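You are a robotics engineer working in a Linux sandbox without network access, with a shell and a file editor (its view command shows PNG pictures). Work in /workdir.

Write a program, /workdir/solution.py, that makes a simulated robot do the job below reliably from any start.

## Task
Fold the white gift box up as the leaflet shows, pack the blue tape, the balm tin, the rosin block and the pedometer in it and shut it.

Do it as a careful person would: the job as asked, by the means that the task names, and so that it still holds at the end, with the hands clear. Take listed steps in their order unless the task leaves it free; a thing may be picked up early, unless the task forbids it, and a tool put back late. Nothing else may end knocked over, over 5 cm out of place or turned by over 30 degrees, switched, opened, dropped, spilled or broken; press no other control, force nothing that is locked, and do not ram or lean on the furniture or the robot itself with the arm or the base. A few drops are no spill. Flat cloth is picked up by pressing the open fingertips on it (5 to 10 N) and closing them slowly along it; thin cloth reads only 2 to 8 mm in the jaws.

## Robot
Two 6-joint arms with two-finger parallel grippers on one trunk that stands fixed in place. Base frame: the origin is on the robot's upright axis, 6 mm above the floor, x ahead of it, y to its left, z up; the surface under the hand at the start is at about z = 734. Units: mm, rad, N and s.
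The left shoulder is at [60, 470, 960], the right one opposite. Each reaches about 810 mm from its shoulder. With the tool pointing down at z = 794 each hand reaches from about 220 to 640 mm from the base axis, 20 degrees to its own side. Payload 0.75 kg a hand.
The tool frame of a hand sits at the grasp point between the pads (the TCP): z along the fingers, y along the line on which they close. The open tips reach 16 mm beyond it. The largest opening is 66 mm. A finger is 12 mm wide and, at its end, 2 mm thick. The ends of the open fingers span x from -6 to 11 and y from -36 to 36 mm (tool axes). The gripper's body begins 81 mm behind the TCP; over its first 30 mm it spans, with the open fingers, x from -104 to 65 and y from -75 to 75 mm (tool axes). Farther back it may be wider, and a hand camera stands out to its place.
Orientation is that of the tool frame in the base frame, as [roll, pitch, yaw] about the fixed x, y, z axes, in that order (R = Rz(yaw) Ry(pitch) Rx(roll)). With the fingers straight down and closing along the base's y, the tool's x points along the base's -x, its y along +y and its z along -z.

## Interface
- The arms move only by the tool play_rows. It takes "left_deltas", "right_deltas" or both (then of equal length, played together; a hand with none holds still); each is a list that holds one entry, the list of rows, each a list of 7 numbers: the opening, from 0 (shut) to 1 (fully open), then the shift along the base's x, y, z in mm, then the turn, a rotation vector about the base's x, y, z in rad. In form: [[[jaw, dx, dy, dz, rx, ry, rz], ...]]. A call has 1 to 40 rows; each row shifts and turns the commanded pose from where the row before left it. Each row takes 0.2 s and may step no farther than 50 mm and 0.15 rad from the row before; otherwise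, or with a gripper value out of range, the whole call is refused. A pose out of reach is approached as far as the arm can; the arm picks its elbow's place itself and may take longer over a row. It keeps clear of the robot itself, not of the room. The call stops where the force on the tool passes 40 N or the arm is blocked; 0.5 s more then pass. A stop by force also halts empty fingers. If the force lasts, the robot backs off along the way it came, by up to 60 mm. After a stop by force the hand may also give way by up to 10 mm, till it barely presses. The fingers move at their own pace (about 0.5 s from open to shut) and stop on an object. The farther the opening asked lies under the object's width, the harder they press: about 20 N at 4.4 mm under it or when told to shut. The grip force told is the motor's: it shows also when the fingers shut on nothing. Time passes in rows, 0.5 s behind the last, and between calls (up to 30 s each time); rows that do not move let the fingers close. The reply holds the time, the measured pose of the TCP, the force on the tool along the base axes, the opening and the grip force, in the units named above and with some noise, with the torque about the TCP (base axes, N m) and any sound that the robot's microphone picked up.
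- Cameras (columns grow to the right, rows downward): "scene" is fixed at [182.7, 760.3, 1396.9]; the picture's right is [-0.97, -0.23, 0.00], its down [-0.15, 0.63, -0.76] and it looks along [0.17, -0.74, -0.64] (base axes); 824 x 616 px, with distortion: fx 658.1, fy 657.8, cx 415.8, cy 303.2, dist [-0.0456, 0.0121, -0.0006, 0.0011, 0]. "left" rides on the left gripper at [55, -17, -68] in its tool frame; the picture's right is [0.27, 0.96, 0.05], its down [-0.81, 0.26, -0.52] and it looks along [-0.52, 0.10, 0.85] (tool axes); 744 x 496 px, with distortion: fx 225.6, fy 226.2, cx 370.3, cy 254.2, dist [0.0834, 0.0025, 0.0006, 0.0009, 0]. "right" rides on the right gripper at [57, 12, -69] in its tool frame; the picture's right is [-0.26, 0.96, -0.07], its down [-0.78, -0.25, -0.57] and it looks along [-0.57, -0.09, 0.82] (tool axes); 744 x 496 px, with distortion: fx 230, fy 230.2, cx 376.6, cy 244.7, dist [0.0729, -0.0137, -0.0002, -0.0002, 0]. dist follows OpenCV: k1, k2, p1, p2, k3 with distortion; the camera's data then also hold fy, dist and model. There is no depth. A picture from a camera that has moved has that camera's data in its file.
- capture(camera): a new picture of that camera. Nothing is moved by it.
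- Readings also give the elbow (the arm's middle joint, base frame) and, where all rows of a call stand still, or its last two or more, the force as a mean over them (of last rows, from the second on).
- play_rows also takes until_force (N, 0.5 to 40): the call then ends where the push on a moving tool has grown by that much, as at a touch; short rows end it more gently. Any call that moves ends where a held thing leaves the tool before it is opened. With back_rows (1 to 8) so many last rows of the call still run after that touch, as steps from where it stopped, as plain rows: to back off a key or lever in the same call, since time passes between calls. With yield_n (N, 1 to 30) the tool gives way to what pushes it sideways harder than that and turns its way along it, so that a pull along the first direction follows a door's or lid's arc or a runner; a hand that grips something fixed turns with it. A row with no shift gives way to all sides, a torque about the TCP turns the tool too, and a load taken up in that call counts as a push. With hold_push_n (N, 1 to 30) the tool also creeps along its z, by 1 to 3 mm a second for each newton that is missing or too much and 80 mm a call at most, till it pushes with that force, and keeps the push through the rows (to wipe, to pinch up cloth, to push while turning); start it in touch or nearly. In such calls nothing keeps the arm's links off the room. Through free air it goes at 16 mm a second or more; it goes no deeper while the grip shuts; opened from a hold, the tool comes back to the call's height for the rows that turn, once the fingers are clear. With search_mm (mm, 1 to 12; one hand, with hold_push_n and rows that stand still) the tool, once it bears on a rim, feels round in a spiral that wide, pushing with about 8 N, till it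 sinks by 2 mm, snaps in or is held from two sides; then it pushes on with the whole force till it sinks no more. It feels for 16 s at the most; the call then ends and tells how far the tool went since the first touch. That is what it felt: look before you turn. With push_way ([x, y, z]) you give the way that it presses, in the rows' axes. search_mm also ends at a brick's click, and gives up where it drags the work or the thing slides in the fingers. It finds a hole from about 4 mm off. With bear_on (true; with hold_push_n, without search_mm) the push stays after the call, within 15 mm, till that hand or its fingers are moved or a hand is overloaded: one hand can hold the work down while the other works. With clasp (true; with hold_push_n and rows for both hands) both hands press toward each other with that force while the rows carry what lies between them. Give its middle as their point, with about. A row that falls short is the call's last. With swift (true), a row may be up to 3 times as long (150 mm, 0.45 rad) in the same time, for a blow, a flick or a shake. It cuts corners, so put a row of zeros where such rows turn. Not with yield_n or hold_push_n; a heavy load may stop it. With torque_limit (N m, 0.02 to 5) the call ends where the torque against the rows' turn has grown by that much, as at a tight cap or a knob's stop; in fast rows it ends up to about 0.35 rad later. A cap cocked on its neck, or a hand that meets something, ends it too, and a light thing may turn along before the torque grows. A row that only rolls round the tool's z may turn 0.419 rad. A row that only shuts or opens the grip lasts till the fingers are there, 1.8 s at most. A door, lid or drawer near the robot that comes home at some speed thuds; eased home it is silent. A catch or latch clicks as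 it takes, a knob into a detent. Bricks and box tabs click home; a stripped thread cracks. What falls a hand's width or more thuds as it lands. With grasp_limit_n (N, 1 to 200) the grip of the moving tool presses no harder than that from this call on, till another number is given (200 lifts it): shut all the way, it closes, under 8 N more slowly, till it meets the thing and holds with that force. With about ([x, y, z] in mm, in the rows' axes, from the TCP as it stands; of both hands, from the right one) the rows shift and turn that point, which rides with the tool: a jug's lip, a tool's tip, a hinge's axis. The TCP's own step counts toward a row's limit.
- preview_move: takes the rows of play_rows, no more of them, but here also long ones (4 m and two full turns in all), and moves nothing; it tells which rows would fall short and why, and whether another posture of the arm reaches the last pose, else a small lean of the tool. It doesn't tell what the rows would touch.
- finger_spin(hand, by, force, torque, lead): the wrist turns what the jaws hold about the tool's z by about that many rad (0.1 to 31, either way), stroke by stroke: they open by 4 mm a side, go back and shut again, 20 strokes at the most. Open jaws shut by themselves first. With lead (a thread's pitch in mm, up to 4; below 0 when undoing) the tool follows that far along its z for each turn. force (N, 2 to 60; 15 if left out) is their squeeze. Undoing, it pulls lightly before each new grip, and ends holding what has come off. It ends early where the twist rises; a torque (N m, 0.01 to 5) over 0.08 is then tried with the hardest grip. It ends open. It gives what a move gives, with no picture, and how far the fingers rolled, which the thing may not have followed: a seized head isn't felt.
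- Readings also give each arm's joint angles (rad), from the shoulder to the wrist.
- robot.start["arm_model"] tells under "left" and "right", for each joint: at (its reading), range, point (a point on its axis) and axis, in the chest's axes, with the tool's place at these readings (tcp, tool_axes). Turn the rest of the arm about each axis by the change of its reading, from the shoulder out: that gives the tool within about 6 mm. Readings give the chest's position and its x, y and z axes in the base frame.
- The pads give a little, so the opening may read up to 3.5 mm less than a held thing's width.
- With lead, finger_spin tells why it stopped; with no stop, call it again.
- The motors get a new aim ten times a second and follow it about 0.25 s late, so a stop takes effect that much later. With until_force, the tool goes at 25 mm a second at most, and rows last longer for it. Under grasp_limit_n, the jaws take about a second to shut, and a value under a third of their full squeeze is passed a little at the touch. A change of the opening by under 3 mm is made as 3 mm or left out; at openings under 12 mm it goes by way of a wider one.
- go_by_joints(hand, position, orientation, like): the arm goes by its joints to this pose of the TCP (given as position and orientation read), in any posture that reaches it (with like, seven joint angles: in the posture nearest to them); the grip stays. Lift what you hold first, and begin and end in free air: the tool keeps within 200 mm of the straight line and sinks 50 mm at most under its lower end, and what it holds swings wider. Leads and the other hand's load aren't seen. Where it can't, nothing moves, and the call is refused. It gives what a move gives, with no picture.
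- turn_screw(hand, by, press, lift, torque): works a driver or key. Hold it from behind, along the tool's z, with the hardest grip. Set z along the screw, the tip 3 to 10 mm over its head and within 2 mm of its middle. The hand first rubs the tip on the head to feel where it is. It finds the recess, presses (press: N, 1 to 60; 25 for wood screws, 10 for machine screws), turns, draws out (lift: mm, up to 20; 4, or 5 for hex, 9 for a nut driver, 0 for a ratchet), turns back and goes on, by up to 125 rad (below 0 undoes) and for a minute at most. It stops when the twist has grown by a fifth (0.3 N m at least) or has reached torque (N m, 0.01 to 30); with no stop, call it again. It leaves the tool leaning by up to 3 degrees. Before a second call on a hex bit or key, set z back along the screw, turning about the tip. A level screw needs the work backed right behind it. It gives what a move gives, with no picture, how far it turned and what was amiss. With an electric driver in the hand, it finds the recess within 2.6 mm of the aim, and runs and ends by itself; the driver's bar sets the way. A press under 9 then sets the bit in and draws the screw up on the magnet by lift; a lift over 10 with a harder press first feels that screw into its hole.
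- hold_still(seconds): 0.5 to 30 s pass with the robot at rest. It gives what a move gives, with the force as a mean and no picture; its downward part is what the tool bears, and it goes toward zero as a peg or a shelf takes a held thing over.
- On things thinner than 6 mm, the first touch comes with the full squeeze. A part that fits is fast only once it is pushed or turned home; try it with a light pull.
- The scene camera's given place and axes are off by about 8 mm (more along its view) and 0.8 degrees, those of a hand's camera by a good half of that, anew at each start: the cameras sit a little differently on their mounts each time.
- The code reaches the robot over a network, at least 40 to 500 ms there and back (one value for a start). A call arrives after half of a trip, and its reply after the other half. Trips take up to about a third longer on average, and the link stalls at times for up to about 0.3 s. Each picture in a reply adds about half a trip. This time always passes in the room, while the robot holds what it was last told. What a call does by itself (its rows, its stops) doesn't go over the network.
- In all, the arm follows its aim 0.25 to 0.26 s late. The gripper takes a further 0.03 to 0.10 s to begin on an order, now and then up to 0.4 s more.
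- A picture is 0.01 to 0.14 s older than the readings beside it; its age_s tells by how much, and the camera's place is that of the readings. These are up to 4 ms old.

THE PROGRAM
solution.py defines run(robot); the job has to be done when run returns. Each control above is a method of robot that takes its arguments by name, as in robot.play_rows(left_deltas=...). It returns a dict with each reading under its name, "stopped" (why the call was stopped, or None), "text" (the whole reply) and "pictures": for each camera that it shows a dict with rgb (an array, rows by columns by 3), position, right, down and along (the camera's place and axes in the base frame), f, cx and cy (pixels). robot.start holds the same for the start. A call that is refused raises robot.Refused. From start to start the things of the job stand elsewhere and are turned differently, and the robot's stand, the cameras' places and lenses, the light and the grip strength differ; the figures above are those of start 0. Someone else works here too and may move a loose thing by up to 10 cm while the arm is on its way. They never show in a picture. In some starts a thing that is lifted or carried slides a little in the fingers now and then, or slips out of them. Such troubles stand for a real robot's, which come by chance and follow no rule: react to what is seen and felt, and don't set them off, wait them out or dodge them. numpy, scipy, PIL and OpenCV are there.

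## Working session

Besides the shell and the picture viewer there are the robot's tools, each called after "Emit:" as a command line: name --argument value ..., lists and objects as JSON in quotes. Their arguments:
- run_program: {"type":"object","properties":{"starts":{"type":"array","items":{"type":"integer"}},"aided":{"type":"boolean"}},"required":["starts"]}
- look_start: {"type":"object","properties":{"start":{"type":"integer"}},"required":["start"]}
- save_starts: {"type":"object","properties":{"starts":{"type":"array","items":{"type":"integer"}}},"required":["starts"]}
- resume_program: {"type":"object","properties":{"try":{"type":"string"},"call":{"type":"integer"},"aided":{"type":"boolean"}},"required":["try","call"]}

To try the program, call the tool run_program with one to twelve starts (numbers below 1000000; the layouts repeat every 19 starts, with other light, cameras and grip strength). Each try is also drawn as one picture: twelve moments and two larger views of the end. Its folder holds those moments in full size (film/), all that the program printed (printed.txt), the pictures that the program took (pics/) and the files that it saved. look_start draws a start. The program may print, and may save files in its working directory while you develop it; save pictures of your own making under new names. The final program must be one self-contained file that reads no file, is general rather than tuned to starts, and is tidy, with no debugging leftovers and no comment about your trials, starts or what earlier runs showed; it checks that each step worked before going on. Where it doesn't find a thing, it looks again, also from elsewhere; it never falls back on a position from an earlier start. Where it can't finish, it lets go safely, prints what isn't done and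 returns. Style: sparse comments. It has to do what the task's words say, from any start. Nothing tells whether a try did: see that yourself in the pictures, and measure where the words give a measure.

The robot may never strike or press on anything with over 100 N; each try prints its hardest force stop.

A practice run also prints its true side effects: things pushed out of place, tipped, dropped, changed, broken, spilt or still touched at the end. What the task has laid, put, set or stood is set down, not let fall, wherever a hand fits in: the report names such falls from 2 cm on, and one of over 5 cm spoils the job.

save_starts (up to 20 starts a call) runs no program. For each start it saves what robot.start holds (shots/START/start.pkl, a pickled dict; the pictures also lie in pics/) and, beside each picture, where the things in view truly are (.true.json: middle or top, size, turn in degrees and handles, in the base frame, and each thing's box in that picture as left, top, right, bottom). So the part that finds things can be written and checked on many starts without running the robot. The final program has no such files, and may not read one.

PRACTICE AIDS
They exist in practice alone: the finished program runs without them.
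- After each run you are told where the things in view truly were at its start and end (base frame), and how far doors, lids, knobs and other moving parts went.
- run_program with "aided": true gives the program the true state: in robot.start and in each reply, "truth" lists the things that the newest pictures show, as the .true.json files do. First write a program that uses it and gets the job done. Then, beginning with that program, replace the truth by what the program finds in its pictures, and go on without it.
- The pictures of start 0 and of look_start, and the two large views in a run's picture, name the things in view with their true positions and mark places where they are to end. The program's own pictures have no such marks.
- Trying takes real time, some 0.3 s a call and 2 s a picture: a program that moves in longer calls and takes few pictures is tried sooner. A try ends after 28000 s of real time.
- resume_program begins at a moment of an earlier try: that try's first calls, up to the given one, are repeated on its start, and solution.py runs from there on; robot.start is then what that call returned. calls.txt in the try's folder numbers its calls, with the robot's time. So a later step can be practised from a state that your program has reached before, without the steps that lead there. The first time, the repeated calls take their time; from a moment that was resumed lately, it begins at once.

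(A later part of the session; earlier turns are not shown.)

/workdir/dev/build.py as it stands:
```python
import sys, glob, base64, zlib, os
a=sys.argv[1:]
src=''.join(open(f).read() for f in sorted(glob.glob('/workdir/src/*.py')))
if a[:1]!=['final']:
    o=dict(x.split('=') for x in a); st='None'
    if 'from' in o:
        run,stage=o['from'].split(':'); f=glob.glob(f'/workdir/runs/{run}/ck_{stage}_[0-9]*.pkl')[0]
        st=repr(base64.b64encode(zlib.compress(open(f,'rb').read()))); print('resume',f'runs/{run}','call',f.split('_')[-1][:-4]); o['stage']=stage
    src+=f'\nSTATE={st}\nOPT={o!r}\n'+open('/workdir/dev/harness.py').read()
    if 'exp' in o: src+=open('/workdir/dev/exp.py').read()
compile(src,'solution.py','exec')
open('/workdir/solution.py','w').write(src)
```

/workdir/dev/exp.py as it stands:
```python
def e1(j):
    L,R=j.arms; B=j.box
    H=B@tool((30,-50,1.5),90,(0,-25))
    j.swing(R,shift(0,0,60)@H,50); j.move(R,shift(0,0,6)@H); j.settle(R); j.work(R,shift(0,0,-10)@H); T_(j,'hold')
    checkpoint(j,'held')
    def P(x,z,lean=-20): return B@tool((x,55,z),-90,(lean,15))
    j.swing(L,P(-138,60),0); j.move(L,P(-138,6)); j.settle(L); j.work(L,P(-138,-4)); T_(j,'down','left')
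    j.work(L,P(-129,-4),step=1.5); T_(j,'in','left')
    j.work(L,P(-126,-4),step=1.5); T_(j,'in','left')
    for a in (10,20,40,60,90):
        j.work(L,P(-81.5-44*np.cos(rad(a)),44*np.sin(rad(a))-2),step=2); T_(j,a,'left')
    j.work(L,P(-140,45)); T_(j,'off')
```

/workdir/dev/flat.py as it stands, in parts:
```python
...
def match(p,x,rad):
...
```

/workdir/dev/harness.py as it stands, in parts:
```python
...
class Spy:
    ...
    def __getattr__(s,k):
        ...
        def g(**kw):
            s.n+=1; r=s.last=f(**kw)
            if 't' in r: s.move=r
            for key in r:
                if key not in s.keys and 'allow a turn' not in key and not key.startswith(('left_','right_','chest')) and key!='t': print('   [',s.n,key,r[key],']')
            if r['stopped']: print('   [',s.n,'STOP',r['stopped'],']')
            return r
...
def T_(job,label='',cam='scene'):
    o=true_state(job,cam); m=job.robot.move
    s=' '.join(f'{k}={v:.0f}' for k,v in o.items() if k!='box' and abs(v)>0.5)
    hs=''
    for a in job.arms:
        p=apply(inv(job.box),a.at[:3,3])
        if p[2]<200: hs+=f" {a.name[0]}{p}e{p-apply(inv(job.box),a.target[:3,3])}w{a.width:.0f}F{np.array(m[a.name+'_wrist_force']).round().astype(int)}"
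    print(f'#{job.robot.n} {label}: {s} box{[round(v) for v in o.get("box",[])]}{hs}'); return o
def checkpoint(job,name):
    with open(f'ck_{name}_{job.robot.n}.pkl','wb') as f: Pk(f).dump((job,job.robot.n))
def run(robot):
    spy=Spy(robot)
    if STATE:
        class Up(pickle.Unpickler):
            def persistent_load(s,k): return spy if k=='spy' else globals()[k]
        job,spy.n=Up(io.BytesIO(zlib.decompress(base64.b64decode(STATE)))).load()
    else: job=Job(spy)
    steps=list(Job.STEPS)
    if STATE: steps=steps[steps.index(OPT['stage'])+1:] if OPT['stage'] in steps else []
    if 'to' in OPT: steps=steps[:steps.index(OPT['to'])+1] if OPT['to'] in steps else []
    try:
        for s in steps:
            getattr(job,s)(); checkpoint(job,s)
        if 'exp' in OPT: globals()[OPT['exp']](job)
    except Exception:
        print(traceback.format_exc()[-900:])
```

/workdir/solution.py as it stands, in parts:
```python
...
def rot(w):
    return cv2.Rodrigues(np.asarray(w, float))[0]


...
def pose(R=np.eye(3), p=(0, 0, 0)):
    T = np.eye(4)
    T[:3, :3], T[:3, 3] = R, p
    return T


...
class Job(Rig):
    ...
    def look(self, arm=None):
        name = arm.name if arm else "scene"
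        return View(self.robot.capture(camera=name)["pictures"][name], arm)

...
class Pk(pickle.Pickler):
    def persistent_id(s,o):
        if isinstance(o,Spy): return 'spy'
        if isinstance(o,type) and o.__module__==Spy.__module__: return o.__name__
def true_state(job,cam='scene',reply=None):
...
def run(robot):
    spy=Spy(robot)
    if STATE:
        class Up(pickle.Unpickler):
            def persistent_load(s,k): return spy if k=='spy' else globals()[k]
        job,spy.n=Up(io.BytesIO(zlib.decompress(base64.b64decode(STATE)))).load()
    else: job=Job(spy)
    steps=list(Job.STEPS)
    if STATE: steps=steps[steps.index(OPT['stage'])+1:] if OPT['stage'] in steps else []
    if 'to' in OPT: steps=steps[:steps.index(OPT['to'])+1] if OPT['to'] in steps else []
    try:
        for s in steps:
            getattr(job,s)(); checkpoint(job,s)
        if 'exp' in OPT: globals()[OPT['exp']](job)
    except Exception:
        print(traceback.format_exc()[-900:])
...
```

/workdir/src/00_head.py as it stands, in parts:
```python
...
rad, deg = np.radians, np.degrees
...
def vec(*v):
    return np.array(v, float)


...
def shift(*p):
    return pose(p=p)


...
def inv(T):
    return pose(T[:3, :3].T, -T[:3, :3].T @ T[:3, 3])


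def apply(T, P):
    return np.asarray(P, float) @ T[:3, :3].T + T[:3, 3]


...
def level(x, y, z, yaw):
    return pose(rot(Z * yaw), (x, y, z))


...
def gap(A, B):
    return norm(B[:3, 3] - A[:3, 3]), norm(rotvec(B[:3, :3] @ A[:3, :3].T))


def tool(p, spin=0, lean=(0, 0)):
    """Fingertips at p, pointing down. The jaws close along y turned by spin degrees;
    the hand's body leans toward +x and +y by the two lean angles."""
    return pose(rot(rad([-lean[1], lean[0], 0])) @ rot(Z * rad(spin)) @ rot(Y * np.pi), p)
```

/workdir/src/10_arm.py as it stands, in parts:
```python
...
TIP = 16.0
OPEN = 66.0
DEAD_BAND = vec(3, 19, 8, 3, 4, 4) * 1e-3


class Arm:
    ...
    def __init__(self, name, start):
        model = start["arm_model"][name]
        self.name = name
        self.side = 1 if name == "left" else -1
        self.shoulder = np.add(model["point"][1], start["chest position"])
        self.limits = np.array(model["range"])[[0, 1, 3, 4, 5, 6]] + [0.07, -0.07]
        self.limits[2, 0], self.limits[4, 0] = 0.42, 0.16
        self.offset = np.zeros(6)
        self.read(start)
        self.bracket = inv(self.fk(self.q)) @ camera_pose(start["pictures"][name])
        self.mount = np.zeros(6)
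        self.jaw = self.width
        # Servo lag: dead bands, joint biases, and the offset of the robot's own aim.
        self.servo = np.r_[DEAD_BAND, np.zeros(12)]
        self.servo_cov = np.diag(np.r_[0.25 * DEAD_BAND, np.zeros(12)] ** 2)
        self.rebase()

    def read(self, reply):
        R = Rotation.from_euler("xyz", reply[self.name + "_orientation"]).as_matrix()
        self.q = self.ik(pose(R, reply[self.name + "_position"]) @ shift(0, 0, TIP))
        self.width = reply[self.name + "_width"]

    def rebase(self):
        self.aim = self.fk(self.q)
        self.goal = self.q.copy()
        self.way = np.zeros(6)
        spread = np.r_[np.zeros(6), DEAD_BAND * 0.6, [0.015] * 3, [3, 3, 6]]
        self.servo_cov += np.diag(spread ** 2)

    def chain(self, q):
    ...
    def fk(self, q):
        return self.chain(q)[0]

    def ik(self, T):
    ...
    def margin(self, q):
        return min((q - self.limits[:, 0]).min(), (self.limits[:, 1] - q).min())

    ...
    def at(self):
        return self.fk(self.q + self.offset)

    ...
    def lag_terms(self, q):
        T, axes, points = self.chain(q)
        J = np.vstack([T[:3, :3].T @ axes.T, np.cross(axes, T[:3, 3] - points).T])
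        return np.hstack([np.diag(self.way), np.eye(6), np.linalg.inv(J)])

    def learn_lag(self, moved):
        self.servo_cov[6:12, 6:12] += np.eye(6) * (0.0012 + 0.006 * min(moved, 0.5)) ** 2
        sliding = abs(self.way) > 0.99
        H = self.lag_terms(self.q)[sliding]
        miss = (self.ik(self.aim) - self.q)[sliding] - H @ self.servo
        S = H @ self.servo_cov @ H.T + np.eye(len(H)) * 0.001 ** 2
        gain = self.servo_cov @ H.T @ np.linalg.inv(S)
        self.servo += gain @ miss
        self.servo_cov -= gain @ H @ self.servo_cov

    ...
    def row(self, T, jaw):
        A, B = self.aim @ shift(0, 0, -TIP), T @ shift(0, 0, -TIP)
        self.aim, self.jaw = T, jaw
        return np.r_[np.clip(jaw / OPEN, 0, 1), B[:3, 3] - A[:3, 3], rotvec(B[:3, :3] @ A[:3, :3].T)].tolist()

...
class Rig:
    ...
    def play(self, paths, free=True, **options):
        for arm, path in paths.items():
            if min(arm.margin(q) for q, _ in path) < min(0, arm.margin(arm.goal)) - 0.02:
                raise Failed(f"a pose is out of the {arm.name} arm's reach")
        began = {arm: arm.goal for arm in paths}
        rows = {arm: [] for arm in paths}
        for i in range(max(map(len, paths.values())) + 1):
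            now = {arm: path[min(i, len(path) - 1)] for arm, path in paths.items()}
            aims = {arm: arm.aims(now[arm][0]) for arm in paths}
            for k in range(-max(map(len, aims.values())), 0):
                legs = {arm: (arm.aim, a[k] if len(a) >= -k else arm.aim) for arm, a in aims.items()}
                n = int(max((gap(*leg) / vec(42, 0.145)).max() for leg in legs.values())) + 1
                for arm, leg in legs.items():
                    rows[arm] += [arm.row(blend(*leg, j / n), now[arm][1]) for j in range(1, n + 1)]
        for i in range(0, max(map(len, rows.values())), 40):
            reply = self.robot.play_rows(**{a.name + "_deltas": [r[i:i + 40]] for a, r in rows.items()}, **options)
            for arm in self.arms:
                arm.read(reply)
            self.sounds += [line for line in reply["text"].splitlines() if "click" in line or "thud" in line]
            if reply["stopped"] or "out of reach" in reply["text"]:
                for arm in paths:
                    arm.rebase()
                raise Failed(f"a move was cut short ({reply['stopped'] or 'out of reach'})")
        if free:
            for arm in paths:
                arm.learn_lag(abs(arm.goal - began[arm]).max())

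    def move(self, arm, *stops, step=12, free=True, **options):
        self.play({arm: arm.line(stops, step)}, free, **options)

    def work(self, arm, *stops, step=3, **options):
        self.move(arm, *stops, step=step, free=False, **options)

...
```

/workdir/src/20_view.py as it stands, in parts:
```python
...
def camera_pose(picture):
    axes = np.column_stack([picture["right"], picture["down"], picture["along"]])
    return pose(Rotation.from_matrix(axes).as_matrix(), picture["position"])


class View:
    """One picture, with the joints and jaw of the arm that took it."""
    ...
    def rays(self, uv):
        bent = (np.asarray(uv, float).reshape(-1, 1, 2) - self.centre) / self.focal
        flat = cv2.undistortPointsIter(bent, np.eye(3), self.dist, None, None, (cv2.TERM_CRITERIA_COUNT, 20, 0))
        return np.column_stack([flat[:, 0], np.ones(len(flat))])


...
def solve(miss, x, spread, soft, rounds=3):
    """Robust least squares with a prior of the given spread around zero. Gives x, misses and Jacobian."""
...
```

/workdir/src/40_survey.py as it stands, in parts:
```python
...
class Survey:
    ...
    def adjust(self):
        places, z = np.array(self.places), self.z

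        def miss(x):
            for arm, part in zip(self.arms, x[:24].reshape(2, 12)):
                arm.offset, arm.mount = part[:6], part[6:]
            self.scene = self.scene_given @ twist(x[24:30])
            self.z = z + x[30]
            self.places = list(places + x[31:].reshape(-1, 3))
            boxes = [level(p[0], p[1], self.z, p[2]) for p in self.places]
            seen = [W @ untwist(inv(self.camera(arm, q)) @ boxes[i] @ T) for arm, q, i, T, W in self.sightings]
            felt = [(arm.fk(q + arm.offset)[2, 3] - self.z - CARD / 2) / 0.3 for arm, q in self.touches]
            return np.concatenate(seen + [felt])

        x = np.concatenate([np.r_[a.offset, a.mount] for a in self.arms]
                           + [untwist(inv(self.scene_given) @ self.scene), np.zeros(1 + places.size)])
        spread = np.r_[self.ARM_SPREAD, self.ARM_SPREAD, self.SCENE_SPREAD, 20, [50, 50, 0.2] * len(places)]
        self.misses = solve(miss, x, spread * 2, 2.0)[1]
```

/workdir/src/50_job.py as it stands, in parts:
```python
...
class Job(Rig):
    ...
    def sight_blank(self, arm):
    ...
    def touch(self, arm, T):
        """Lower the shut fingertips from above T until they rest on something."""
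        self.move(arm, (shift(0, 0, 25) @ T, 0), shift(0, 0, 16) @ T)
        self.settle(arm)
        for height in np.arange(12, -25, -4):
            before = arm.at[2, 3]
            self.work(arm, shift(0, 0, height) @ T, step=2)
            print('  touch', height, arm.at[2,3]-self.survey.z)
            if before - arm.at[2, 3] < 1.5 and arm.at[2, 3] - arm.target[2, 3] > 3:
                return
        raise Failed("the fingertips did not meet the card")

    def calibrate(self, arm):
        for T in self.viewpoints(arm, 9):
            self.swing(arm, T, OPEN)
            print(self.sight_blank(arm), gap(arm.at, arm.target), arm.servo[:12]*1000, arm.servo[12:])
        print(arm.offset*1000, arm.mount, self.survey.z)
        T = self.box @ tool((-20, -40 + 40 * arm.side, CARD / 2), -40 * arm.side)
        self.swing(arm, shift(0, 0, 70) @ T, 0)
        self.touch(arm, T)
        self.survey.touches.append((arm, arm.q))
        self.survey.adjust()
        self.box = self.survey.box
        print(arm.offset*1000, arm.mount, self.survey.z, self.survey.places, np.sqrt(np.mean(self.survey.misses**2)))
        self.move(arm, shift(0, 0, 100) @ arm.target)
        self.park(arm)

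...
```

View /workdir/runs/006_start0/film.png

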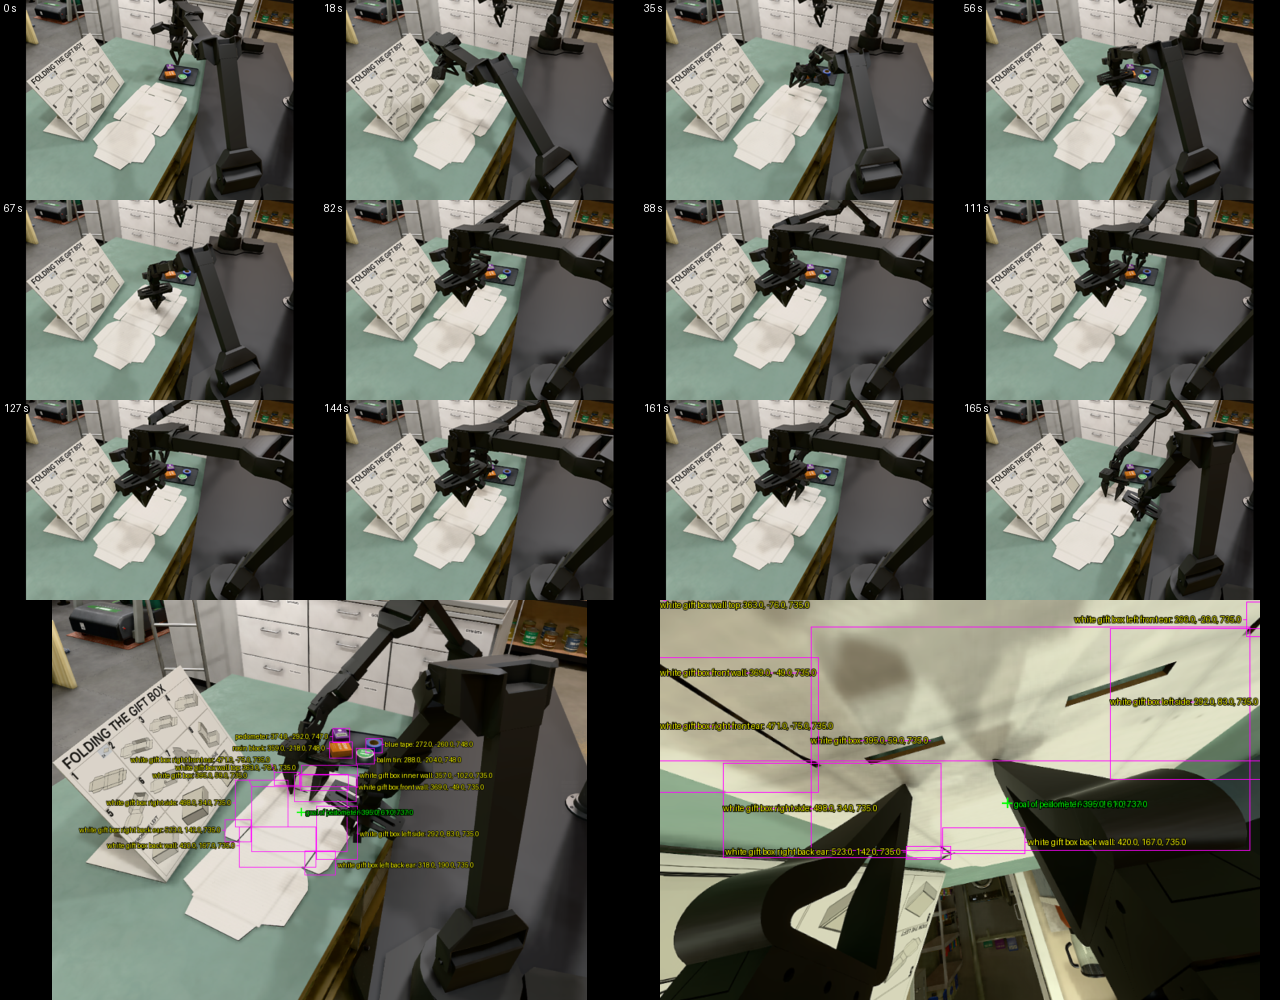

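```bash
cd /workdir; cat > dev/ed.py <<'E'
def sub(f,*pairs):
    f='/workdir/'+f; s=open(f).read()
    for a,b in zip(pairs[::2],pairs[1::2]):
        assert s.count(a)==1,(f,a,s.count(a)); s=s.replace(a,b)
    open(f,'w').write(s)
import re
def setdef(f,code):
    """replace (or append) the def/method that code starts with"""
    f='/workdir/'+f; s=open(f).read(); code=code.strip('\n')
    ind=re.match(r' *',code).group()
    for part in re.split(r'\n+(?=%sdef )'%ind,code):
        name=re.match(r' *def (\w+)',part).group(1); sep='\n\n' if ind else '\n\n\n'
        m=re.search(r'^%sdef %s\(.*?(?=^ {0,%d}\S|\Z)'%(ind,name,len(ind)),s,re.S|re.M)
        s=s[:m.start()]+part+sep+s[m.end():] if m else s.rstrip('\n')+sep+part+'\n\n'
    open(f,'w').write(s)
def deldef(f,*names):
    f='/workdir/'+f; s=open(f).read()
    for name in names:
        ind=re.search(r'^( *)def %s\('%name,s,re.M).group(1)
        m=re.search(r'^%sdef %s\(.*?(?=^ {0,%d}\S|\Z)'%(ind,name,len(ind)),s,re.S|re.M); s=s[:m.start()]+s[m.end():]
    open(f,'w').write(s)
E
cd dev; python3 - <<'E'
from ed import *
sub('src/40_survey.py','''        self.misses = solve(miss, x, spread * 2, 2.0)[1]''','''        for soft in (12, 4, 1.5):
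            x, self.misses, _ = solve(miss, x, spread * 1.5, soft, 2)''')
sub('src/10_arm.py','DEAD_BAND = vec(3, 19, 8, 3, 4, 4) * 1e-3\n','''DEAD_BAND = vec(3, 18, 8, 3, 4, 4) * 1e-3
STIFFNESS = vec(300, 265, 227, 78, 37, 30)
SAG = vec(0, -3.8, -3, -5, -5, 0) * 1e-3
''','''        # Servo lag: dead bands, joint biases, and the offset of the robot's own aim.
        self.servo = np.r_[DEAD_BAND, np.zeros(12)]
        self.servo_cov = np.diag(np.r_[0.25 * DEAD_BAND, np.zeros(12)] ** 2)''','''        # Servo lag: dead bands, joint biases, the offset of the robot's own aim, and sag under weight.
        self.servo = np.r_[DEAD_BAND, np.zeros(12), SAG]
        self.servo_cov = np.diag(np.r_[0.25 * DEAD_BAND, np.zeros(12), SAG * [0, 0.15, 0.6, 2, 2, 0]] ** 2)''',
'DEAD_BAND * 0.6, [0.015] * 3, [3, 3, 6]]','DEAD_BAND * 0.3, [0.015] * 3, [3, 3, 10], np.zeros(6)]',
'''        return np.hstack([np.diag(self.way), np.eye(6), np.linalg.inv(J)])''','''        weights = ((2, 7.8, (points[1] + 2 * points[2]) / 3), (3, 7.4, 0.4 * points[2] + 0.6 * points[3]),
                   (6, 7.0, apply(T, (-20, 0, -121))))
        load = sum((np.arange(6) < joints) * (axes * np.cross(middle - points, -Z * weight)).sum(1) / 1000
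                   for joints, weight, middle in weights)
        return np.hstack([np.diag(self.way), np.eye(6), np.linalg.inv(J), np.diag(load)])

    def strain(self, q, force):
        """How far the joints' goals lie beyond q when the fingertips exert this force."""
        T, axes, points = self.chain(q)
        return np.cross(axes, T[:3, 3] - points) @ force / 1000 / STIFFNESS''',
'(0.0012 + 0.006 * min(moved, 0.5))','(0.001 + 0.002 * min(moved, 0.5))')
setdef('src/10_arm.py','''
    def press(self, arm, force):
        arm.goal = arm.q
        self.play({arm: [(arm.q + arm.strain(arm.q, force * t), arm.jaw) for t in (0.5, 1)]}, False)
''')
sub('src/50_job.py',"print(self.sight_blank(arm), gap(arm.at, arm.target), arm.servo[:12]*1000, arm.servo[12:])","print(self.sight_blank(arm), gap(arm.at, arm.target)*vec(1,1000), end=' ')",
"        print(arm.offset*1000, arm.mount, self.survey.z)\n","        print('\\n',arm.offset*1000, arm.mount, self.survey.z, arm.servo*1000)\n")
sub('dev/exp.py',"j.work(R,shift(0,0,-10)@H)","j.work(R,shift(0,0,-1)@H); j.press(R,-Z*10)","(lean,15)","(lean,0)","lean=-20","lean=-15")
sub('dev/harness.py',"        print(traceback.format_exc()[-900:])","        print(traceback.format_exc()[-600:])")
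E
cd ..; python3 dev/build.py exp=e1
```

```text
(no output)
```

Emit:
run_program --starts '[0]' --aided true

```text
start 0: the program ran to its end; ended at 175 s after 69 calls; force stops 0; side effects: lifter box is still touched; picture: runs/007_start0/film.png
truly, at the start (base frame, mm): white gift box middle [390.0, 57.0, 735.0], turned -14.0 degrees; blue tape middle [272.0, -260.0, 748.0], turned 16.0 degrees; white gift box inside top [391.0, 58.0, 737.0], turned -14.0 degrees; balm tin middle [288.0, -204.0, 748.0], turned -5.0 degrees; rosin block middle [359.0, -218.0, 748.0], turned 115.0 degrees; pedometer middle [374.0, -292.0, 747.0], turned 23.0 degrees; white gift box left front ear middle [261.0, -28.0, 735.0], turned to -0.0 degrees (shut 90.0, open 0.0); white gift box front wall middle [364.0, -51.0, 735.0], turned to -0.0 degrees (shut 90.0, open 0.0); white gift box left side middle [288.0, 81.0, 735.0], turned to 0.0 degrees (shut 90.0, open 0.0); white gift box wall top middle [358.0, -78.0, 735.0], turned to -0.0 degrees (shut 90.0, open 0.0); white gift box inner wall middle [352.0, -104.0, 735.0], turned to 0.0 degrees (shut 90.0, open 0.0); gift goods tray middle [313.0, -247.0, 739.0], turned -92.0 degrees; white gift box right front ear middle [467.0, -77.0, 735.0], turned to -0.0 degrees (shut 90.0, open 0.0); white gift box left back ear middle [314.0, 188.0, 735.0], turned to 0.0 degrees (shut 90.0, open 0.0); white gift box right side middle [493.0, 32.0, 735.0], turned to 0.0 degrees (shut 90.0, open 0.0); white gift box back wall middle [416.0, 164.0, 735.0], turned to -0.0 degrees (shut 90.0, open 0.0)
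truly, at the end (base frame, mm): white gift box middle [390.0, 56.0, 735.0], turned -14.0 degrees; blue tape middle [272.0, -260.0, 748.0], turned 16.0 degrees; white gift box inside top [390.0, 58.0, 737.0], turned -14.0 degrees; balm tin middle [288.0, -204.0, 748.0], turned -5.0 degrees; rosin block middle [359.0, -218.0, 748.0], turned 115.0 degrees; pedometer middle [374.0, -292.0, 747.0], turned 23.0 degrees; white gift box front wall middle [364.0, -52.0, 735.0], turned to 0.0 degrees (shut 90.0, open 0.0); white gift box left back ear middle [313.0, 188.0, 735.0], turned to 0.0 degrees (shut 90.0, open 0.0); white gift box left side middle [287.0, 81.0, 735.0], turned to 0.0 degrees (shut 90.0, open 0.0); white gift box wall top middle [358.0, -78.0, 735.0], turned to -0.0 degrees (shut 90.0, open 0.0); white gift box right front ear middle [466.0, -78.0, 735.0], turned to 0.0 degrees (shut 90.0, open 0.0); white gift box right side middle [493.0, 31.0, 735.0], turned to 0.0 degrees (shut 90.0, open 0.0); white gift box inner wall middle [351.0, -104.0, 735.0], turned to -0.0 degrees (shut 90.0, open 0.0); white gift box left front ear middle [261.0, -29.0, 735.0], turned to 0.0 degrees (shut 90.0, open 0.0); white gift box back wall middle [416.0, 164.0, 735.0], turned to 0.0 degrees (shut 90.0, open 0.0); white gift box left lid wing middle [348.0, 292.0, 735.0], turned to 0.0 degrees (shut 90.0, open 0.0)
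truly, parts that move: white gift box left front ear turns from 90 (shut) to 0 (open) degrees: -0 at the start, -0 to -0 on the way, 0 at the end; white gift box front wall turns from 90 (shut) to 0 (open) degrees: -0 at the start, -0 to -0 on the way, 0 at the end; white gift box left side turns from 90 (shut) to 0 (open) degrees: 0 at the start, 0 to 0 on the way, 0 at the end; white gift box wall top turns from 90 (shut) to 0 (open) degrees: -0 at the start, -0 to -0 on the way, -0 at the end; white gift box inner wall turns from 90 (shut) to 0 (open) degrees: 0 at the start, 0 to 0 on the way, -0 at the end; white gift box right front ear turns from 90 (shut) to 0 (open) degrees: -0 at the start, -0 to -0 on the way, 0 at the end; white gift box left back ear turns from 90 (shut) to 0 (open) degrees: 0 at the start, 0 to 0 on the way, 0 at the end; white gift box right side turns from 90 (shut) to 0 (open) degrees: 0 at the start, 0 to 0 on the way, 0 at the end
True [15.1 32.1] True [ 2.2 15.4] True [4.  3.8] True [2.2 2.5] True [ 1.9 10.7] True [ 1.8 15. ] True [ 2.6 20.5] True [ 3.5 13.8] True [2.2 8.1] 
 [-5.8  1.9  3.4  3.9 -4.   4.7] [ 0.  -0.  -0.   5.1 -0.6 -5.9] 733.4865829092083 [     1.2     23.      10.5      1.8      5.1      3.9     -9.9    -10.7     15.7     -2.5     -0.7     -1.     -23.1      6.1     -9.9   2943.9   2921.7 -15955.3      0.      -3.3     -5.3    -11.5
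     19.2      0. ]
  touch 12 15.786696746370467
  touch 8 9.59414077469387
  touch 4 7.695061218610931
  touch 0 2.4024233287278776
  touch -4 2.102228297515353
[-5.8  2.5  2.6  3.8 -3.6  4.6] [ 0.  -0.  -0.   5.1 -0.3 -6.2] 733.8006796975768 [array([387.5,  54.3,  -0.2])] 0.4701571134950133
True [10.8 26.9] True [1.3 7.1] True [ 1.3 13.9] True [2.3 7.5] True [ 3.3 15.3] True [ 2.6 11.5] True [ 3.9 15.3] True [ 1.3 13.1] True [2.4 6.3] 
 [-13.4  -0.1   6.    4.1  52.4 -22.4] [-0.   0.  -0.   4.6  6.4 -5.2] 733.8276788537544 [    3.2    21.3     5.7     3.4     3.5     0.6    -1.1    -2.7     4.7     1.1    -1.      1.5     8.4    14.3    -0.6   330.    286.3 -4890.      0.     -3.7    -0.5   -17.7   -12.9     0. ]
  touch 12 15.358328602502525
  touch 8 10.78106950418146
  touch 4 6.151162360653871
  touch 0 1.4093465807253551
  touch -4 1.297629604567419
[-13.4  -0.5   6.4   4.1  52.3 -22.5] [-0.   0.  -0.   4.6  6.3 -5.1] 733.7754064806398 [array([385.2,  52.6,  -0.2])] 0.41112615573456085
#67 hold:  box[390, 56, 735, -14, 0] r[ 30.6 -49.9   4.8]e[ 6.7 11.7 18.1]w50F[11 15 12]
   [ 69 left hand out of reach, approached as far as the arm can row 3 (row 3: the arm would meet the robot's body; short by 8.0 mm and 0.0 rad) ]
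ls()[OPT['exp']](job)
                     ~~~~~~~~~~~~~~~~~~~~~^^^^^
  File "solution.py", line 650, in e1
    j.swing(L,P(-138,60),0); j.move(L,P(-138,6)); j.settle(L); j.work(L,P(-138,-4)); T_(j,'down','left')
                             ~~~~~~^^^^^^^^^^^^^
  File "solution.py", line 264, in move
    self.play({arm: arm.line(stops, step)}, free, **options)
    ~~~~~~~~~^^^^^^^^^^^^^^^^^^^^^^^^^^^^^^^^^^^^^^^^^^^^^^^
  File "solution.py", line 258, in play
    raise Failed(f"a move was cut short ({reply['stopped'] or 'out of reach'})")
<run_path>.Failed: a move was cut short (out of reach)
```

```bash
cd /workdir; cat > dev/exp.py <<'E'
def e1(j):
    L,R=j.arms; B=j.box; rb=j.robot
    def gbj(a,T):
        P=T@shift(0,0,-TIP); r=rb.go_by_joints(hand=a.name,position=P[:3,3].tolist(),orientation=Rotation.from_matrix(P[:3,:3]).as_euler('xyz').tolist()); a.read(r); a.aim=T
        print('gbj',(a.ik(T)-a.q)*1000,r[a.name+'_wrist_force'],r['t'])
    def raw(a,q,n=2):
        q0=a.ik(a.aim); r=rb.play_rows(**{a.name+'_deltas':[[a.row(a.fk(q0+(q-q0)*(i+1)/n),0) for i in range(n)]+[[0]*7]]}); a.read(r); return r
    T=tool((400,120,850),-20)
    gbj(L,T); q=L.ik(T); raw(L,q); print((q-L.q)*1000)
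    for k,st in ((1,.006),(2,.004),(4,.003),(0,.002)):
        o=[];f=[]
        for d in [1]*9+[-1]*13+[1]*4:
            q=q.copy(); q[k]+=d*st; r=raw(L,q); o.append((q-L.q)[k]*1000)
            Tq,A,P=L.chain(L.q); f.append(np.cross(A,apply(Tq,(0,0,-16))-P)[k]@r['left_wrist_force']/1000+A[k]@r['left_torque'])
        print(k,np.array(o),'\n ',np.array(f),(q-L.q)*1000)
    gbj(L,tool((400,120,900),60)); gbj(L,tool((400,120,850),-90))
    for y in (0,250):
      for z in (770,800,850):
        gbj(L,tool((380,y,z),0)) 
        print(y,z,rb.preview_move(left_deltas=[[[0,-100,0,0,0,0,0]]+[[0,-2,0,0,0,0,0]]*39])['text'].split('(')[1][:90])
E
sed -i "s/if key not in s.keys and/if k!='preview_move' and key not in s.keys and/" dev/harness.py
python3 dev/build.py exp=e1 from=007_start0:calibrate_both
cat > tmp/p.py <<'E'
import sys,pickle; sys.path.insert(0,'dev')
for f in ['00_head','10_arm','20_view']: exec(open(f'src/{f}.py').read())
d=pickle.load(open('shots/0/start.pkl','rb')); v=View(d['pictures']['scene']); C=camera_pose(d['pictures']['scene'])
def hit(uv,z): r=v.rays(uv)@C[:3,:3].T; return (C[:3,3]+r*((z-C[2,3])/r[:,2:])).round()
print('platform',hit([(488,600),(530,350),(552,200)],833)); print('table',hit([(382,612),(528,350)],734))
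B=level(390.4-3,56.7+12,735,rad(-14)); print('leaflet base',apply(inv(B),hit([(175,433),(303,252),(52,405)],734)).round())
for z in (900,950,1000): print(z,apply(inv(B),hit([(2,250),(195,102)],z)).round().tolist())
E
python3 tmp/p.py
```

```text
resume runs/007_start0 call 59
platform [[ 182.  486.  833.]
 [ 177.  165.  833.]
 [ 176. -196.  833.]]
table [[284. 474. 734.]
 [179.  61. 734.]]
leaflet base [[ 148.  291.   -1.]
 [ 227. -111.   -1.]
 [ 329.  332.   -1.]]
900 [[438.0, 249.0, 165.0], [533.0, -234.0, 165.0]]
950 [[358.0, 286.0, 215.0], [442.0, -147.0, 215.0]]
1000 [[276.0, 324.0, 265.0], [352.0, -61.0, 265.0]]
```

Emit:
resume_program --try "runs/007_start0" --call 59 --aided true

```text
start 0: the program ran to its end; ended at 323 s after 112 calls; force stops 0; side effects: none; picture: runs/008_start0/film.png
truly, at the start (base frame, mm): white gift box middle [390.0, 57.0, 735.0], turned -14.0 degrees; blue tape middle [272.0, -260.0, 748.0], turned 16.0 degrees; white gift box inside top [391.0, 58.0, 737.0], turned -14.0 degrees; balm tin middle [288.0, -204.0, 748.0], turned -5.0 degrees; rosin block middle [359.0, -218.0, 748.0], turned 115.0 degrees; pedometer middle [374.0, -292.0, 747.0], turned 23.0 degrees; white gift box left front ear middle [261.0, -28.0, 735.0], turned to -0.0 degrees (shut 90.0, open 0.0); white gift box front wall middle [364.0, -51.0, 735.0], turned to -0.0 degrees (shut 90.0, open 0.0); white gift box left side middle [288.0, 81.0, 735.0], turned to 0.0 degrees (shut 90.0, open 0.0); white gift box wall top middle [358.0, -78.0, 735.0], turned to -0.0 degrees (shut 90.0, open 0.0); white gift box inner wall middle [352.0, -104.0, 735.0], turned to 0.0 degrees (shut 90.0, open 0.0); gift goods tray middle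 [313.0, -247.0, 739.0], turned -92.0 degrees; white gift box right front ear middle [467.0, -77.0, 735.0], turned to -0.0 degrees (shut 90.0, open 0.0); white gift box left back ear middle [314.0, 188.0, 735.0], turned to 0.0 degrees (shut 90.0, open 0.0); white gift box right side middle [493.0, 32.0, 735.0], turned to 0.0 degrees (shut 90.0, open 0.0); white gift box back wall middle [416.0, 164.0, 735.0], turned to -0.0 degrees (shut 90.0, open 0.0)
truly, at the end (base frame, mm): white gift box middle [391.0, 57.0, 735.0], turned -14.0 degrees; blue tape middle [272.0, -260.0, 748.0], turned 16.0 degrees; white gift box inside top [391.0, 58.0, 737.0], turned -14.0 degrees; balm tin middle [288.0, -204.0, 748.0], turned -5.0 degrees; rosin block middle [359.0, -218.0, 748.0], turned 115.0 degrees; pedometer middle [374.0, -292.0, 747.0], turned 23.0 degrees; white gift box front wall middle [365.0, -51.0, 735.0], turned to 0.0 degrees (shut 90.0, open 0.0); white gift box wall top middle [358.0, -78.0, 735.0], turned to -0.0 degrees (shut 90.0, open 0.0); white gift box left side middle [288.0, 82.0, 735.0], turned to 0.0 degrees (shut 90.0, open 0.0); white gift box inner wall middle [352.0, -104.0, 735.0], turned to -0.0 degrees (shut 90.0, open 0.0); white gift box right side middle [493.0, 32.0, 735.0], turned to 0.0 degrees (shut 90.0, open 0.0); white gift box left front ear middle [262.0, -28.0, 735.0], turned to 0.0 degrees (shut 90.0, open 0.0); white gift box right front ear middle [467.0, -77.0, 735.0], turned to 0.0 degrees (shut 90.0, open 0.0); white gift box back wall middle [417.0, 165.0, 735.0], turned to -0.0 degrees (shut 90.0, open 0.0); white gift box left back ear middle [314.0, 189.0, 735.0], turned to 0.0 degrees (shut 90.0, open 0.0); white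 gift box right back ear middle [519.0, 139.0, 735.0], turned to 0.0 degrees (shut 90.0, open 0.0)
truly, parts that move: white gift box left front ear turns from 90 (shut) to 0 (open) degrees: -0 at the start, -0 to -0 on the way, 0 at the end; white gift box front wall turns from 90 (shut) to 0 (open) degrees: -0 at the start, -0 to -0 on the way, 0 at the end; white gift box left side turns from 90 (shut) to 0 (open) degrees: 0 at the start, 0 to 0 on the way, 0 at the end; white gift box wall top turns from 90 (shut) to 0 (open) degrees: -0 at the start, -0 to -0 on the way, -0 at the end; white gift box inner wall turns from 90 (shut) to 0 (open) degrees: 0 at the start, 0 to 0 on the way, -0 at the end; white gift box right front ear turns from 90 (shut) to 0 (open) degrees: -0 at the start, -0 to -0 on the way, 0 at the end; white gift box left back ear turns from 90 (shut) to 0 (open) degrees: 0 at the start, 0 to 0 on the way, 0 at the end; white gift box right side turns from 90 (shut) to 0 (open) degrees: 0 at the start, 0 to 0 on the way, 0 at the end
gbj [ -3.4  -4.4 -14.1   2.4  -5.9  -3. ] [-10.8, 12.1, 1.6] 156.6
[ -3.4  -6.4 -12.2   2.4  -5.9  -3. ]
1 [ -6.   -1.4  -1.8  -0.4  -5.6  -7.2  -6.1  -7.9  -3.9 -11.4 -15.6 -22.5 -28.3 -34.7 -40.3 -46.5 -44.3 -47.9 -44.8 -45.9 -44.2 -46.7 -40.7 -35.4 -29.9 -23.3] 
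  [ 1.9 -0.6 -0.1 -1.2  0.7  1.2  0.9  1.5  0.1  0.8  0.2  1.7  2.2  1.5  0.8  3.1  0.3  2.1  1.6  2.   1.2  2.6  1.5  0.4  0.9 -1.4] [ -0.3 -23.3  -7.2   0.6   5.2   0.9]
2 [ -4.5  -2.4   1.4  -1.3   0.7   1.9  -2.4  -1.   -2.6  -7.4  -6.7 -11.7  -7.9 -12.1 -10.7 -12.6 -10.5  -7.6  -9.1 -10.3 -13.6 -15.9 -11.9  -7.7  -4.7  -0.2] 
  [ 0.2 -3.2 -1.6 -3.8 -3.7 -3.8 -3.9 -3.6 -3.8  1.4  4.2  2.6  4.   1.7  1.8  4.1  1.7  2.3  4.5  4.   1.7  4.2  0.1 -2.5  2.1 -3.8] [ -1.1 -23.1  -0.2   0.5  -2.    0. ]
4 [  1.2   3.4   6.7   6.1   7.8   7.    6.1   7.2  10.4   7.4  -2.2  -1.3  -4.3  -7.3  -9.1  -3.8  -6.8  -8.1 -11.1  -2.9  -5.9  -5.7  -2.7   2.9   5.9   3.7] 
  [-1.9 -1.2 -2.  -1.9 -1.2 -1.1 -1.  -1.2 -1.4 -1.3  0.2 -0.7 -0.3  0.8  1.1 -1.5 -0.3  1.   1.1 -1.4  0.5 -0.5 -0.4 -2.2 -2.1 -0.8] [ -0.2 -22.1  -4.3   1.6   3.7   2.5]
0 [ 1.8  2.9  3.4  2.8  4.8  6.8  6.8  6.6  4.9  2.9  0.9 -0.8  0.2 -2.1 -4.1 -4.  -1.6 -2.1 -3.3 -3.1 -3.5 -5.1 -3.1 -0.9  1.   2.8] 
  [-0.1 -0.2 -0.2 -0.3 -0.  -0.4 -0.2 -0.6 -0.2  0.1  0.2  0.2  0.5  0.1  0.4 -0.   0.2  0.7  0.6  0.4 -0.1  0.4 -0.2 -0.2  0.   0.1] [  2.8 -23.6  -2.3  -1.4  -2.5   2.7]
gbj [  1.  -43.7 -17.7  -0.5   6.7  -6.1] [-1.5, 1.8, -7.8] 315.9
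gbj [ 1.1 -6.   4.5  2.1 -5.9  3.5] [1.7, -3.1, 6.0] 318.9
gbj [ -1.4  -4.  -19.2  -2.1   8.   -8.4] [-13.6, 21.7, 2.4] 321.2
0 770 row 40: the arm would meet the robot's body; short by 3.0 mm and 0.0 rad; no clear posture
gbj [ -1.6 -45.9 -20.1  -0.3  10.9  -3.9] [-1.8, 4.1, -6.9] 322.8
Traceback (most recent call last):
  File "solution.py", line 641, in run
    if 'exp' in OPT: globals()[OPT['exp']](job)
                     ~~~~~~~~~~~~~~~~~~~~~^^^^^
  File "solution.py", line 663, in e1
    print(y,z,rb.preview_move(left_deltas=[[[0,-100,0,0,0,0,0]]+[[0,-2,0,0,0,0,0]]*39])['text'].split('(')[1][:90])
              ~~~~~~~~~~~~~~~~~~~~~~~~~~~~~~~~~~~~~~~~~~~~~~~~~~~~~~~~~~~~~~~~~~~~~~~~~~~~~~~~~~~~~~~~~~~~^^^
IndexError: list index out of range
```

```bash
cd /workdir/dev; python3 - <<'E'
from ed import *
sub('src/10_arm.py','''        # Servo lag: dead bands, joint biases, the offset of the robot's own aim, and sag under weight.
        self.servo = np.r_[DEAD_BAND, np.zeros(12), SAG]
        self.servo_cov = np.diag(np.r_[0.25 * DEAD_BAND, np.zeros(12), SAG * [0, 0.15, 0.6, 2, 2, 0]] ** 2)
        self.rebase()''','''        # How each joint lags its aim: by a dead band, by sag under weight, and by a drifting rest.
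        self.servo = np.r_[DEAD_BAND, SAG, np.zeros(6)]
        self.servo_cov = np.diag(np.r_[0.2 * DEAD_BAND, SAG * [0, 0.15, 0.4, 1, 1, 0], np.zeros(6)] ** 2)
        self.lose_aim()''',
'SAG = vec(0, -3.8, -3, -5, -5, 0) * 1e-3','SAG = vec(0, -3.4, -2.6, -3, -3, 0) * 1e-3','vec(3, 18, 8, 3, 4, 4)','vec(3, 19, 7, 2.5, 6, 4)',
"        J = np.vstack([T[:3, :3].T @ axes.T, np.cross(axes, T[:3, 3] - points).T])\n","",
"np.hstack([np.diag(self.way), np.eye(6), np.linalg.inv(J), np.diag(load)])","np.hstack([np.diag(self.way), np.diag(load), np.eye(6)])",
"self.servo_cov[6:12, 6:12] += np.eye(6) * (0.001 + 0.002 * min(moved, 0.5)) ** 2","self.servo_cov[12:, 12:] += np.eye(6) * (0.0004 + 0.001 * min(moved, 0.5)) ** 2",
"np.eye(len(H)) * 0.001 ** 2","np.eye(len(H)) * 0.0025 ** 2","arm.rebase()","arm.lose_aim()",
"def rebase(self)","def lose_aim(self)")
setdef('src/10_arm.py','''
    def lose_aim(self):
        self.goal, self.way, self.synced = self.q, np.zeros(6), False
        self.aim = self.fk(self.q + self.lag_terms(self.q) @ self.servo)

    def swing(self, arm, T, jaw=None):
        self.play({arm: arm.swing(T, arm.jaw if jaw is None else jaw)}, arm.synced)
        if not arm.synced:
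            self.sync(arm)

    def sync(self, arm):
        """Rows are relative, so give the robot one absolute aim."""
        T = arm.aim @ shift(0, 0, -TIP)
        angles = Rotation.from_matrix(T[:3, :3]).as_euler("xyz")
        arm.read(self.robot.go_by_joints(hand=arm.name, position=T[:3, 3].tolist(), orientation=angles.tolist()))
        arm.goal, arm.way, arm.synced = arm.q, np.zeros(6), True

    def settle(self, arm, within=1.5):
        goal = arm.goal
        for _ in range(3):
            if gap(arm.at, arm.target)[0] < within:
                break
            arm.goal = np.where(abs(goal - arm.q) > 0.0015, arm.q, goal)
            self.play({arm: [(goal, arm.jaw)]})
''')
sub('src/50_job.py',"            print('  touch', height, arm.at[2,3]-self.survey.z)\n","","print('\\n',arm.offset*1000, arm.mount, self.survey.z, arm.servo*1000)","print('\\n',arm.servo*1000)")
E
cd ..; cat > dev/exp.py <<'E'
def e1(j):
    L,R=j.arms; B=j.box
    H=B@tool((-20,-50,4),90,(0,-25))
    j.swing(R,shift(0,0,60)@H,50); j.move(R,shift(0,0,6)@H); j.settle(R); j.work(R,shift(0,0,-2)@H); j.press(R,-Z*10); T_(j,'hold')
    checkpoint(j,'held'); e2(j)
def e2(j):
    L,R=j.arms; B=j.box
    def P(x,z,lean=0): return B@tool((x,55,z),-90,(lean,20))
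    j.swing(L,P(138,60),0); j.move(L,P(138,8)); j.settle(L); j.work(L,P(138,-2)); T_(j,'down','left')
    j.work(L,P(129,-2),step=1.5); T_(j,'in','left')
    j.work(L,P(126,-2),step=1.5); T_(j,'in','left')
    for a in (10,20,40,60,90):
        j.work(L,P(81.5+44*np.cos(rad(a)),44*np.sin(rad(a))-2),step=2); T_(j,a,'left')
    j.work(L,P(140,45)); T_(j,'off')
E
python3 dev/build.py exp=e1
```

```text
(no output)
```

Emit:
run_program --starts '[0]' --aided true

```text
start 0: the program ran to its end; ended at 0 s after 0 calls; force stops 0; side effects: none; picture: runs/009_start0/film.png
truly, at the start (base frame, mm): white gift box middle [390.0, 57.0, 735.0], turned -14.0 degrees; blue tape middle [272.0, -260.0, 748.0], turned 16.0 degrees; white gift box inside top [391.0, 58.0, 737.0], turned -14.0 degrees; balm tin middle [288.0, -204.0, 748.0], turned -5.0 degrees; rosin block middle [359.0, -218.0, 748.0], turned 115.0 degrees; pedometer middle [374.0, -292.0, 747.0], turned 23.0 degrees; white gift box left front ear middle [261.0, -28.0, 735.0], turned to -0.0 degrees (shut 90.0, open 0.0); white gift box front wall middle [364.0, -51.0, 735.0], turned to -0.0 degrees (shut 90.0, open 0.0); white gift box left side middle [288.0, 81.0, 735.0], turned to 0.0 degrees (shut 90.0, open 0.0); white gift box wall top middle [358.0, -78.0, 735.0], turned to -0.0 degrees (shut 90.0, open 0.0); white gift box inner wall middle [352.0, -104.0, 735.0], turned to 0.0 degrees (shut 90.0, open 0.0); gift goods tray middle [313.0, -247.0, 739.0], turned -92.0 degrees; white gift box right front ear middle [467.0, -77.0, 735.0], turned to -0.0 degrees (shut 90.0, open 0.0); white gift box left back ear middle [314.0, 188.0, 735.0], turned to 0.0 degrees (shut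 90.0, open 0.0); white gift box right side middle [493.0, 32.0, 735.0], turned to 0.0 degrees (shut 90.0, open 0.0); white gift box back wall middle [416.0, 164.0, 735.0], turned to -0.0 degrees (shut 90.0, open 0.0)
truly, at the end (base frame, mm): white gift box middle [390.0, 57.0, 735.0], turned -14.0 degrees; blue tape middle [272.0, -260.0, 748.0], turned 16.0 degrees; white gift box inside top [391.0, 58.0, 737.0], turned -14.0 degrees; balm tin middle [288.0, -204.0, 748.0], turned -5.0 degrees; rosin block middle [359.0, -218.0, 748.0], turned 115.0 degrees; pedometer middle [374.0, -292.0, 747.0], turned 23.0 degrees; white gift box left front ear middle [261.0, -28.0, 735.0], turned to -0.0 degrees (shut 90.0, open 0.0); white gift box front wall middle [364.0, -51.0, 735.0], turned to -0.0 degrees (shut 90.0, open 0.0); white gift box left side middle [288.0, 81.0, 735.0], turned to 0.0 degrees (shut 90.0, open 0.0); white gift box wall top middle [358.0, -78.0, 735.0], turned to -0.0 degrees (shut 90.0, open 0.0); white gift box inner wall middle [352.0, -104.0, 735.0], turned to 0.0 degrees (shut 90.0, open 0.0); gift goods tray middle [313.0, -247.0, 739.0], turned -92.0 degrees; white gift box right front ear middle [467.0, -77.0, 735.0], turned to -0.0 degrees (shut 90.0, open 0.0); white gift box left back ear middle [314.0, 188.0, 735.0], turned to 0.0 degrees (shut 90.0, open 0.0); white gift box right side middle [493.0, 32.0, 735.0], turned to 0.0 degrees (shut 90.0, open 0.0); white gift box back wall middle [416.0, 164.0, 735.0], turned to -0.0 degrees (shut 90.0, open 0.0)
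truly, parts that move: white gift box left front ear turns from 90 (shut) to 0 (open) degrees: -0 at the start, -0 to -0 on the way, -0 at the end; white gift box front wall turns from 90 (shut) to 0 (open) degrees: -0 at the start, -0 to -0 on the way, -0 at the end; white gift box left side turns from 90 (shut) to 0 (open) degrees: 0 at the start, 0 to 0 on the way, 0 at the end; white gift box wall top turns from 90 (shut) to 0 (open) degrees: -0 at the start, -0 to -0 on the way, -0 at the end; white gift box inner wall turns from 90 (shut) to 0 (open) degrees: 0 at the start, 0 to 0 on the way, 0 at the end; white gift box right front ear turns from 90 (shut) to 0 (open) degrees: -0 at the start, -0 to -0 on the way, -0 at the end; white gift box left back ear turns from 90 (shut) to 0 (open) degrees: 0 at the start, 0 to 0 on the way, 0 at the end; white gift box right side turns from 90 (shut) to 0 (open) degrees: 0 at the start, 0 to 0 on the way, 0 at the end
s)
    ~~~~~~~~~~~~~~^^
  File "solution.py", line 587, in calibrate_both
    self.calibrate(self.left)
    ~~~~~~~~~~~~~~^^^^^^^^^^^
  File "solution.py", line 573, in calibrate
    self.swing(arm, T, OPEN)
    ~~~~~~~~~~^^^^^^^^^^^^^^
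  File "solution.py", line 265, in swing
    self.play({arm: arm.swing(T, arm.jaw if jaw is None else jaw)})
                    ~~~~~~~~~^^^^^^^^^^^^^^^^^^^^^^^^^^^^^^^^^^^^
  File "solution.py", line 219, in swing
    self.play({arm: arm.swing(T, arm.jaw if jaw is None else jaw)}, arm.synced)
    ^^^^^^^^^
AttributeError: 'Arm' object has no attribute 'play'
```

```bash
cd /workdir/dev; python3 - <<'E'
from ed import *
sub('src/10_arm.py','''    def swing(self, arm, T, jaw=None):
        self.play({arm: arm.swing(T, arm.jaw if jaw is None else jaw)}, arm.synced)
        if not arm.synced:
            self.sync(arm)
''','''    def sweep(self, T, jaw):
        q = self.joints(T)
        n = int(max(abs(q - self.goal).max() / 0.11, gap(self.target, T)[0] / 28)) + 2
        return [(self.goal + (q - self.goal) * t, jaw) for t in np.r_[np.arange(1, n), n - 0.3, n] / n]

''','''        self.play({arm: arm.swing(T, arm.jaw if jaw is None else jaw)})
''','''        self.play({arm: arm.sweep(T, arm.jaw if jaw is None else jaw)}, arm.synced)
        if not arm.synced:
            self.sync(arm)
''')
E
cat > mock.py <<'E'
"""dry run of solution.py on a purely kinematic robot"""
import runpy, pickle, numpy as np, os, sys, gc, io, contextlib
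from scipy.spatial.transform import Rotation as Rot
os.makedirs('/workdir/tmp/mock',exist_ok=True); os.chdir('/workdir/tmp/mock')
G={'__name__':'sol'}; exec(compile(open('/workdir/solution.py').read(),'/workdir/solution.py','exec'),G)
class Robot:
    Refused=RuntimeError
    start=pickle.load(open(f'/workdir/shots/{sys.argv[1] if len(sys.argv)>1 else 0}/start.pkl','rb')); job=None
    def rep(s,**k):
        s.job=s.job or [o for o in gc.get_objects() if isinstance(o,G['Job'])][0]; r=dict(s.start)
        for a in s.job.arms:
            T=a.fk(a.goal)@G['shift'](0,0,-16); r[a.name+'_position']=T[:3,3].tolist(); r[a.name+'_orientation']=Rot.from_matrix(T[:3,:3]).as_euler('xyz').tolist(); r[a.name+'_width']=a.jaw
        return r
    play_rows=go_by_joints=capture=hold_still=rep
G['MOCK']=True; G['checkpoint']=lambda *a:None
o=io.StringIO()
with contextlib.redirect_stdout(o): G['run'](Robot())
t=o.getvalue(); print('mock:',t[-900:] if 'File "' in t else 'ok')
E
cd ..; cat >> dev/exp.py <<'E'
    j.move(L,P(100,150)); j.move(R,shift(0,0,100)@R.target)
    C=j.survey.scene; R0=np.column_stack([C[:3,0],-C[:3,2],C[:3,1]]); o=[]
    for r,w in ((0,0),(90,0),(90,66),(180,0)):
        T=pose(R0@rot(Z*rad(r)),apply(C,(-170,90,520)))
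        if L.margin(L.joints(T))<0: T=pose(R0@rot(Z*rad(r-180)),T[:3,3])
        j.swing(L,T,w); j.look(); o.append(L.at)
    pickle.dump((C,o),open('hand.pkl','wb'))
E
python3 dev/build.py exp=e1 from=007_start0:calibrate_both; sed -i 's/^    steps=list(Job.STEPS)/    for a in job.arms: a.__init__(a.name,robot.start)\n&/' solution.py; python3 dev/mock.py;  python3 dev/build.py exp=e1
```

```text
resume runs/007_start0 call 59
mock: ok
```

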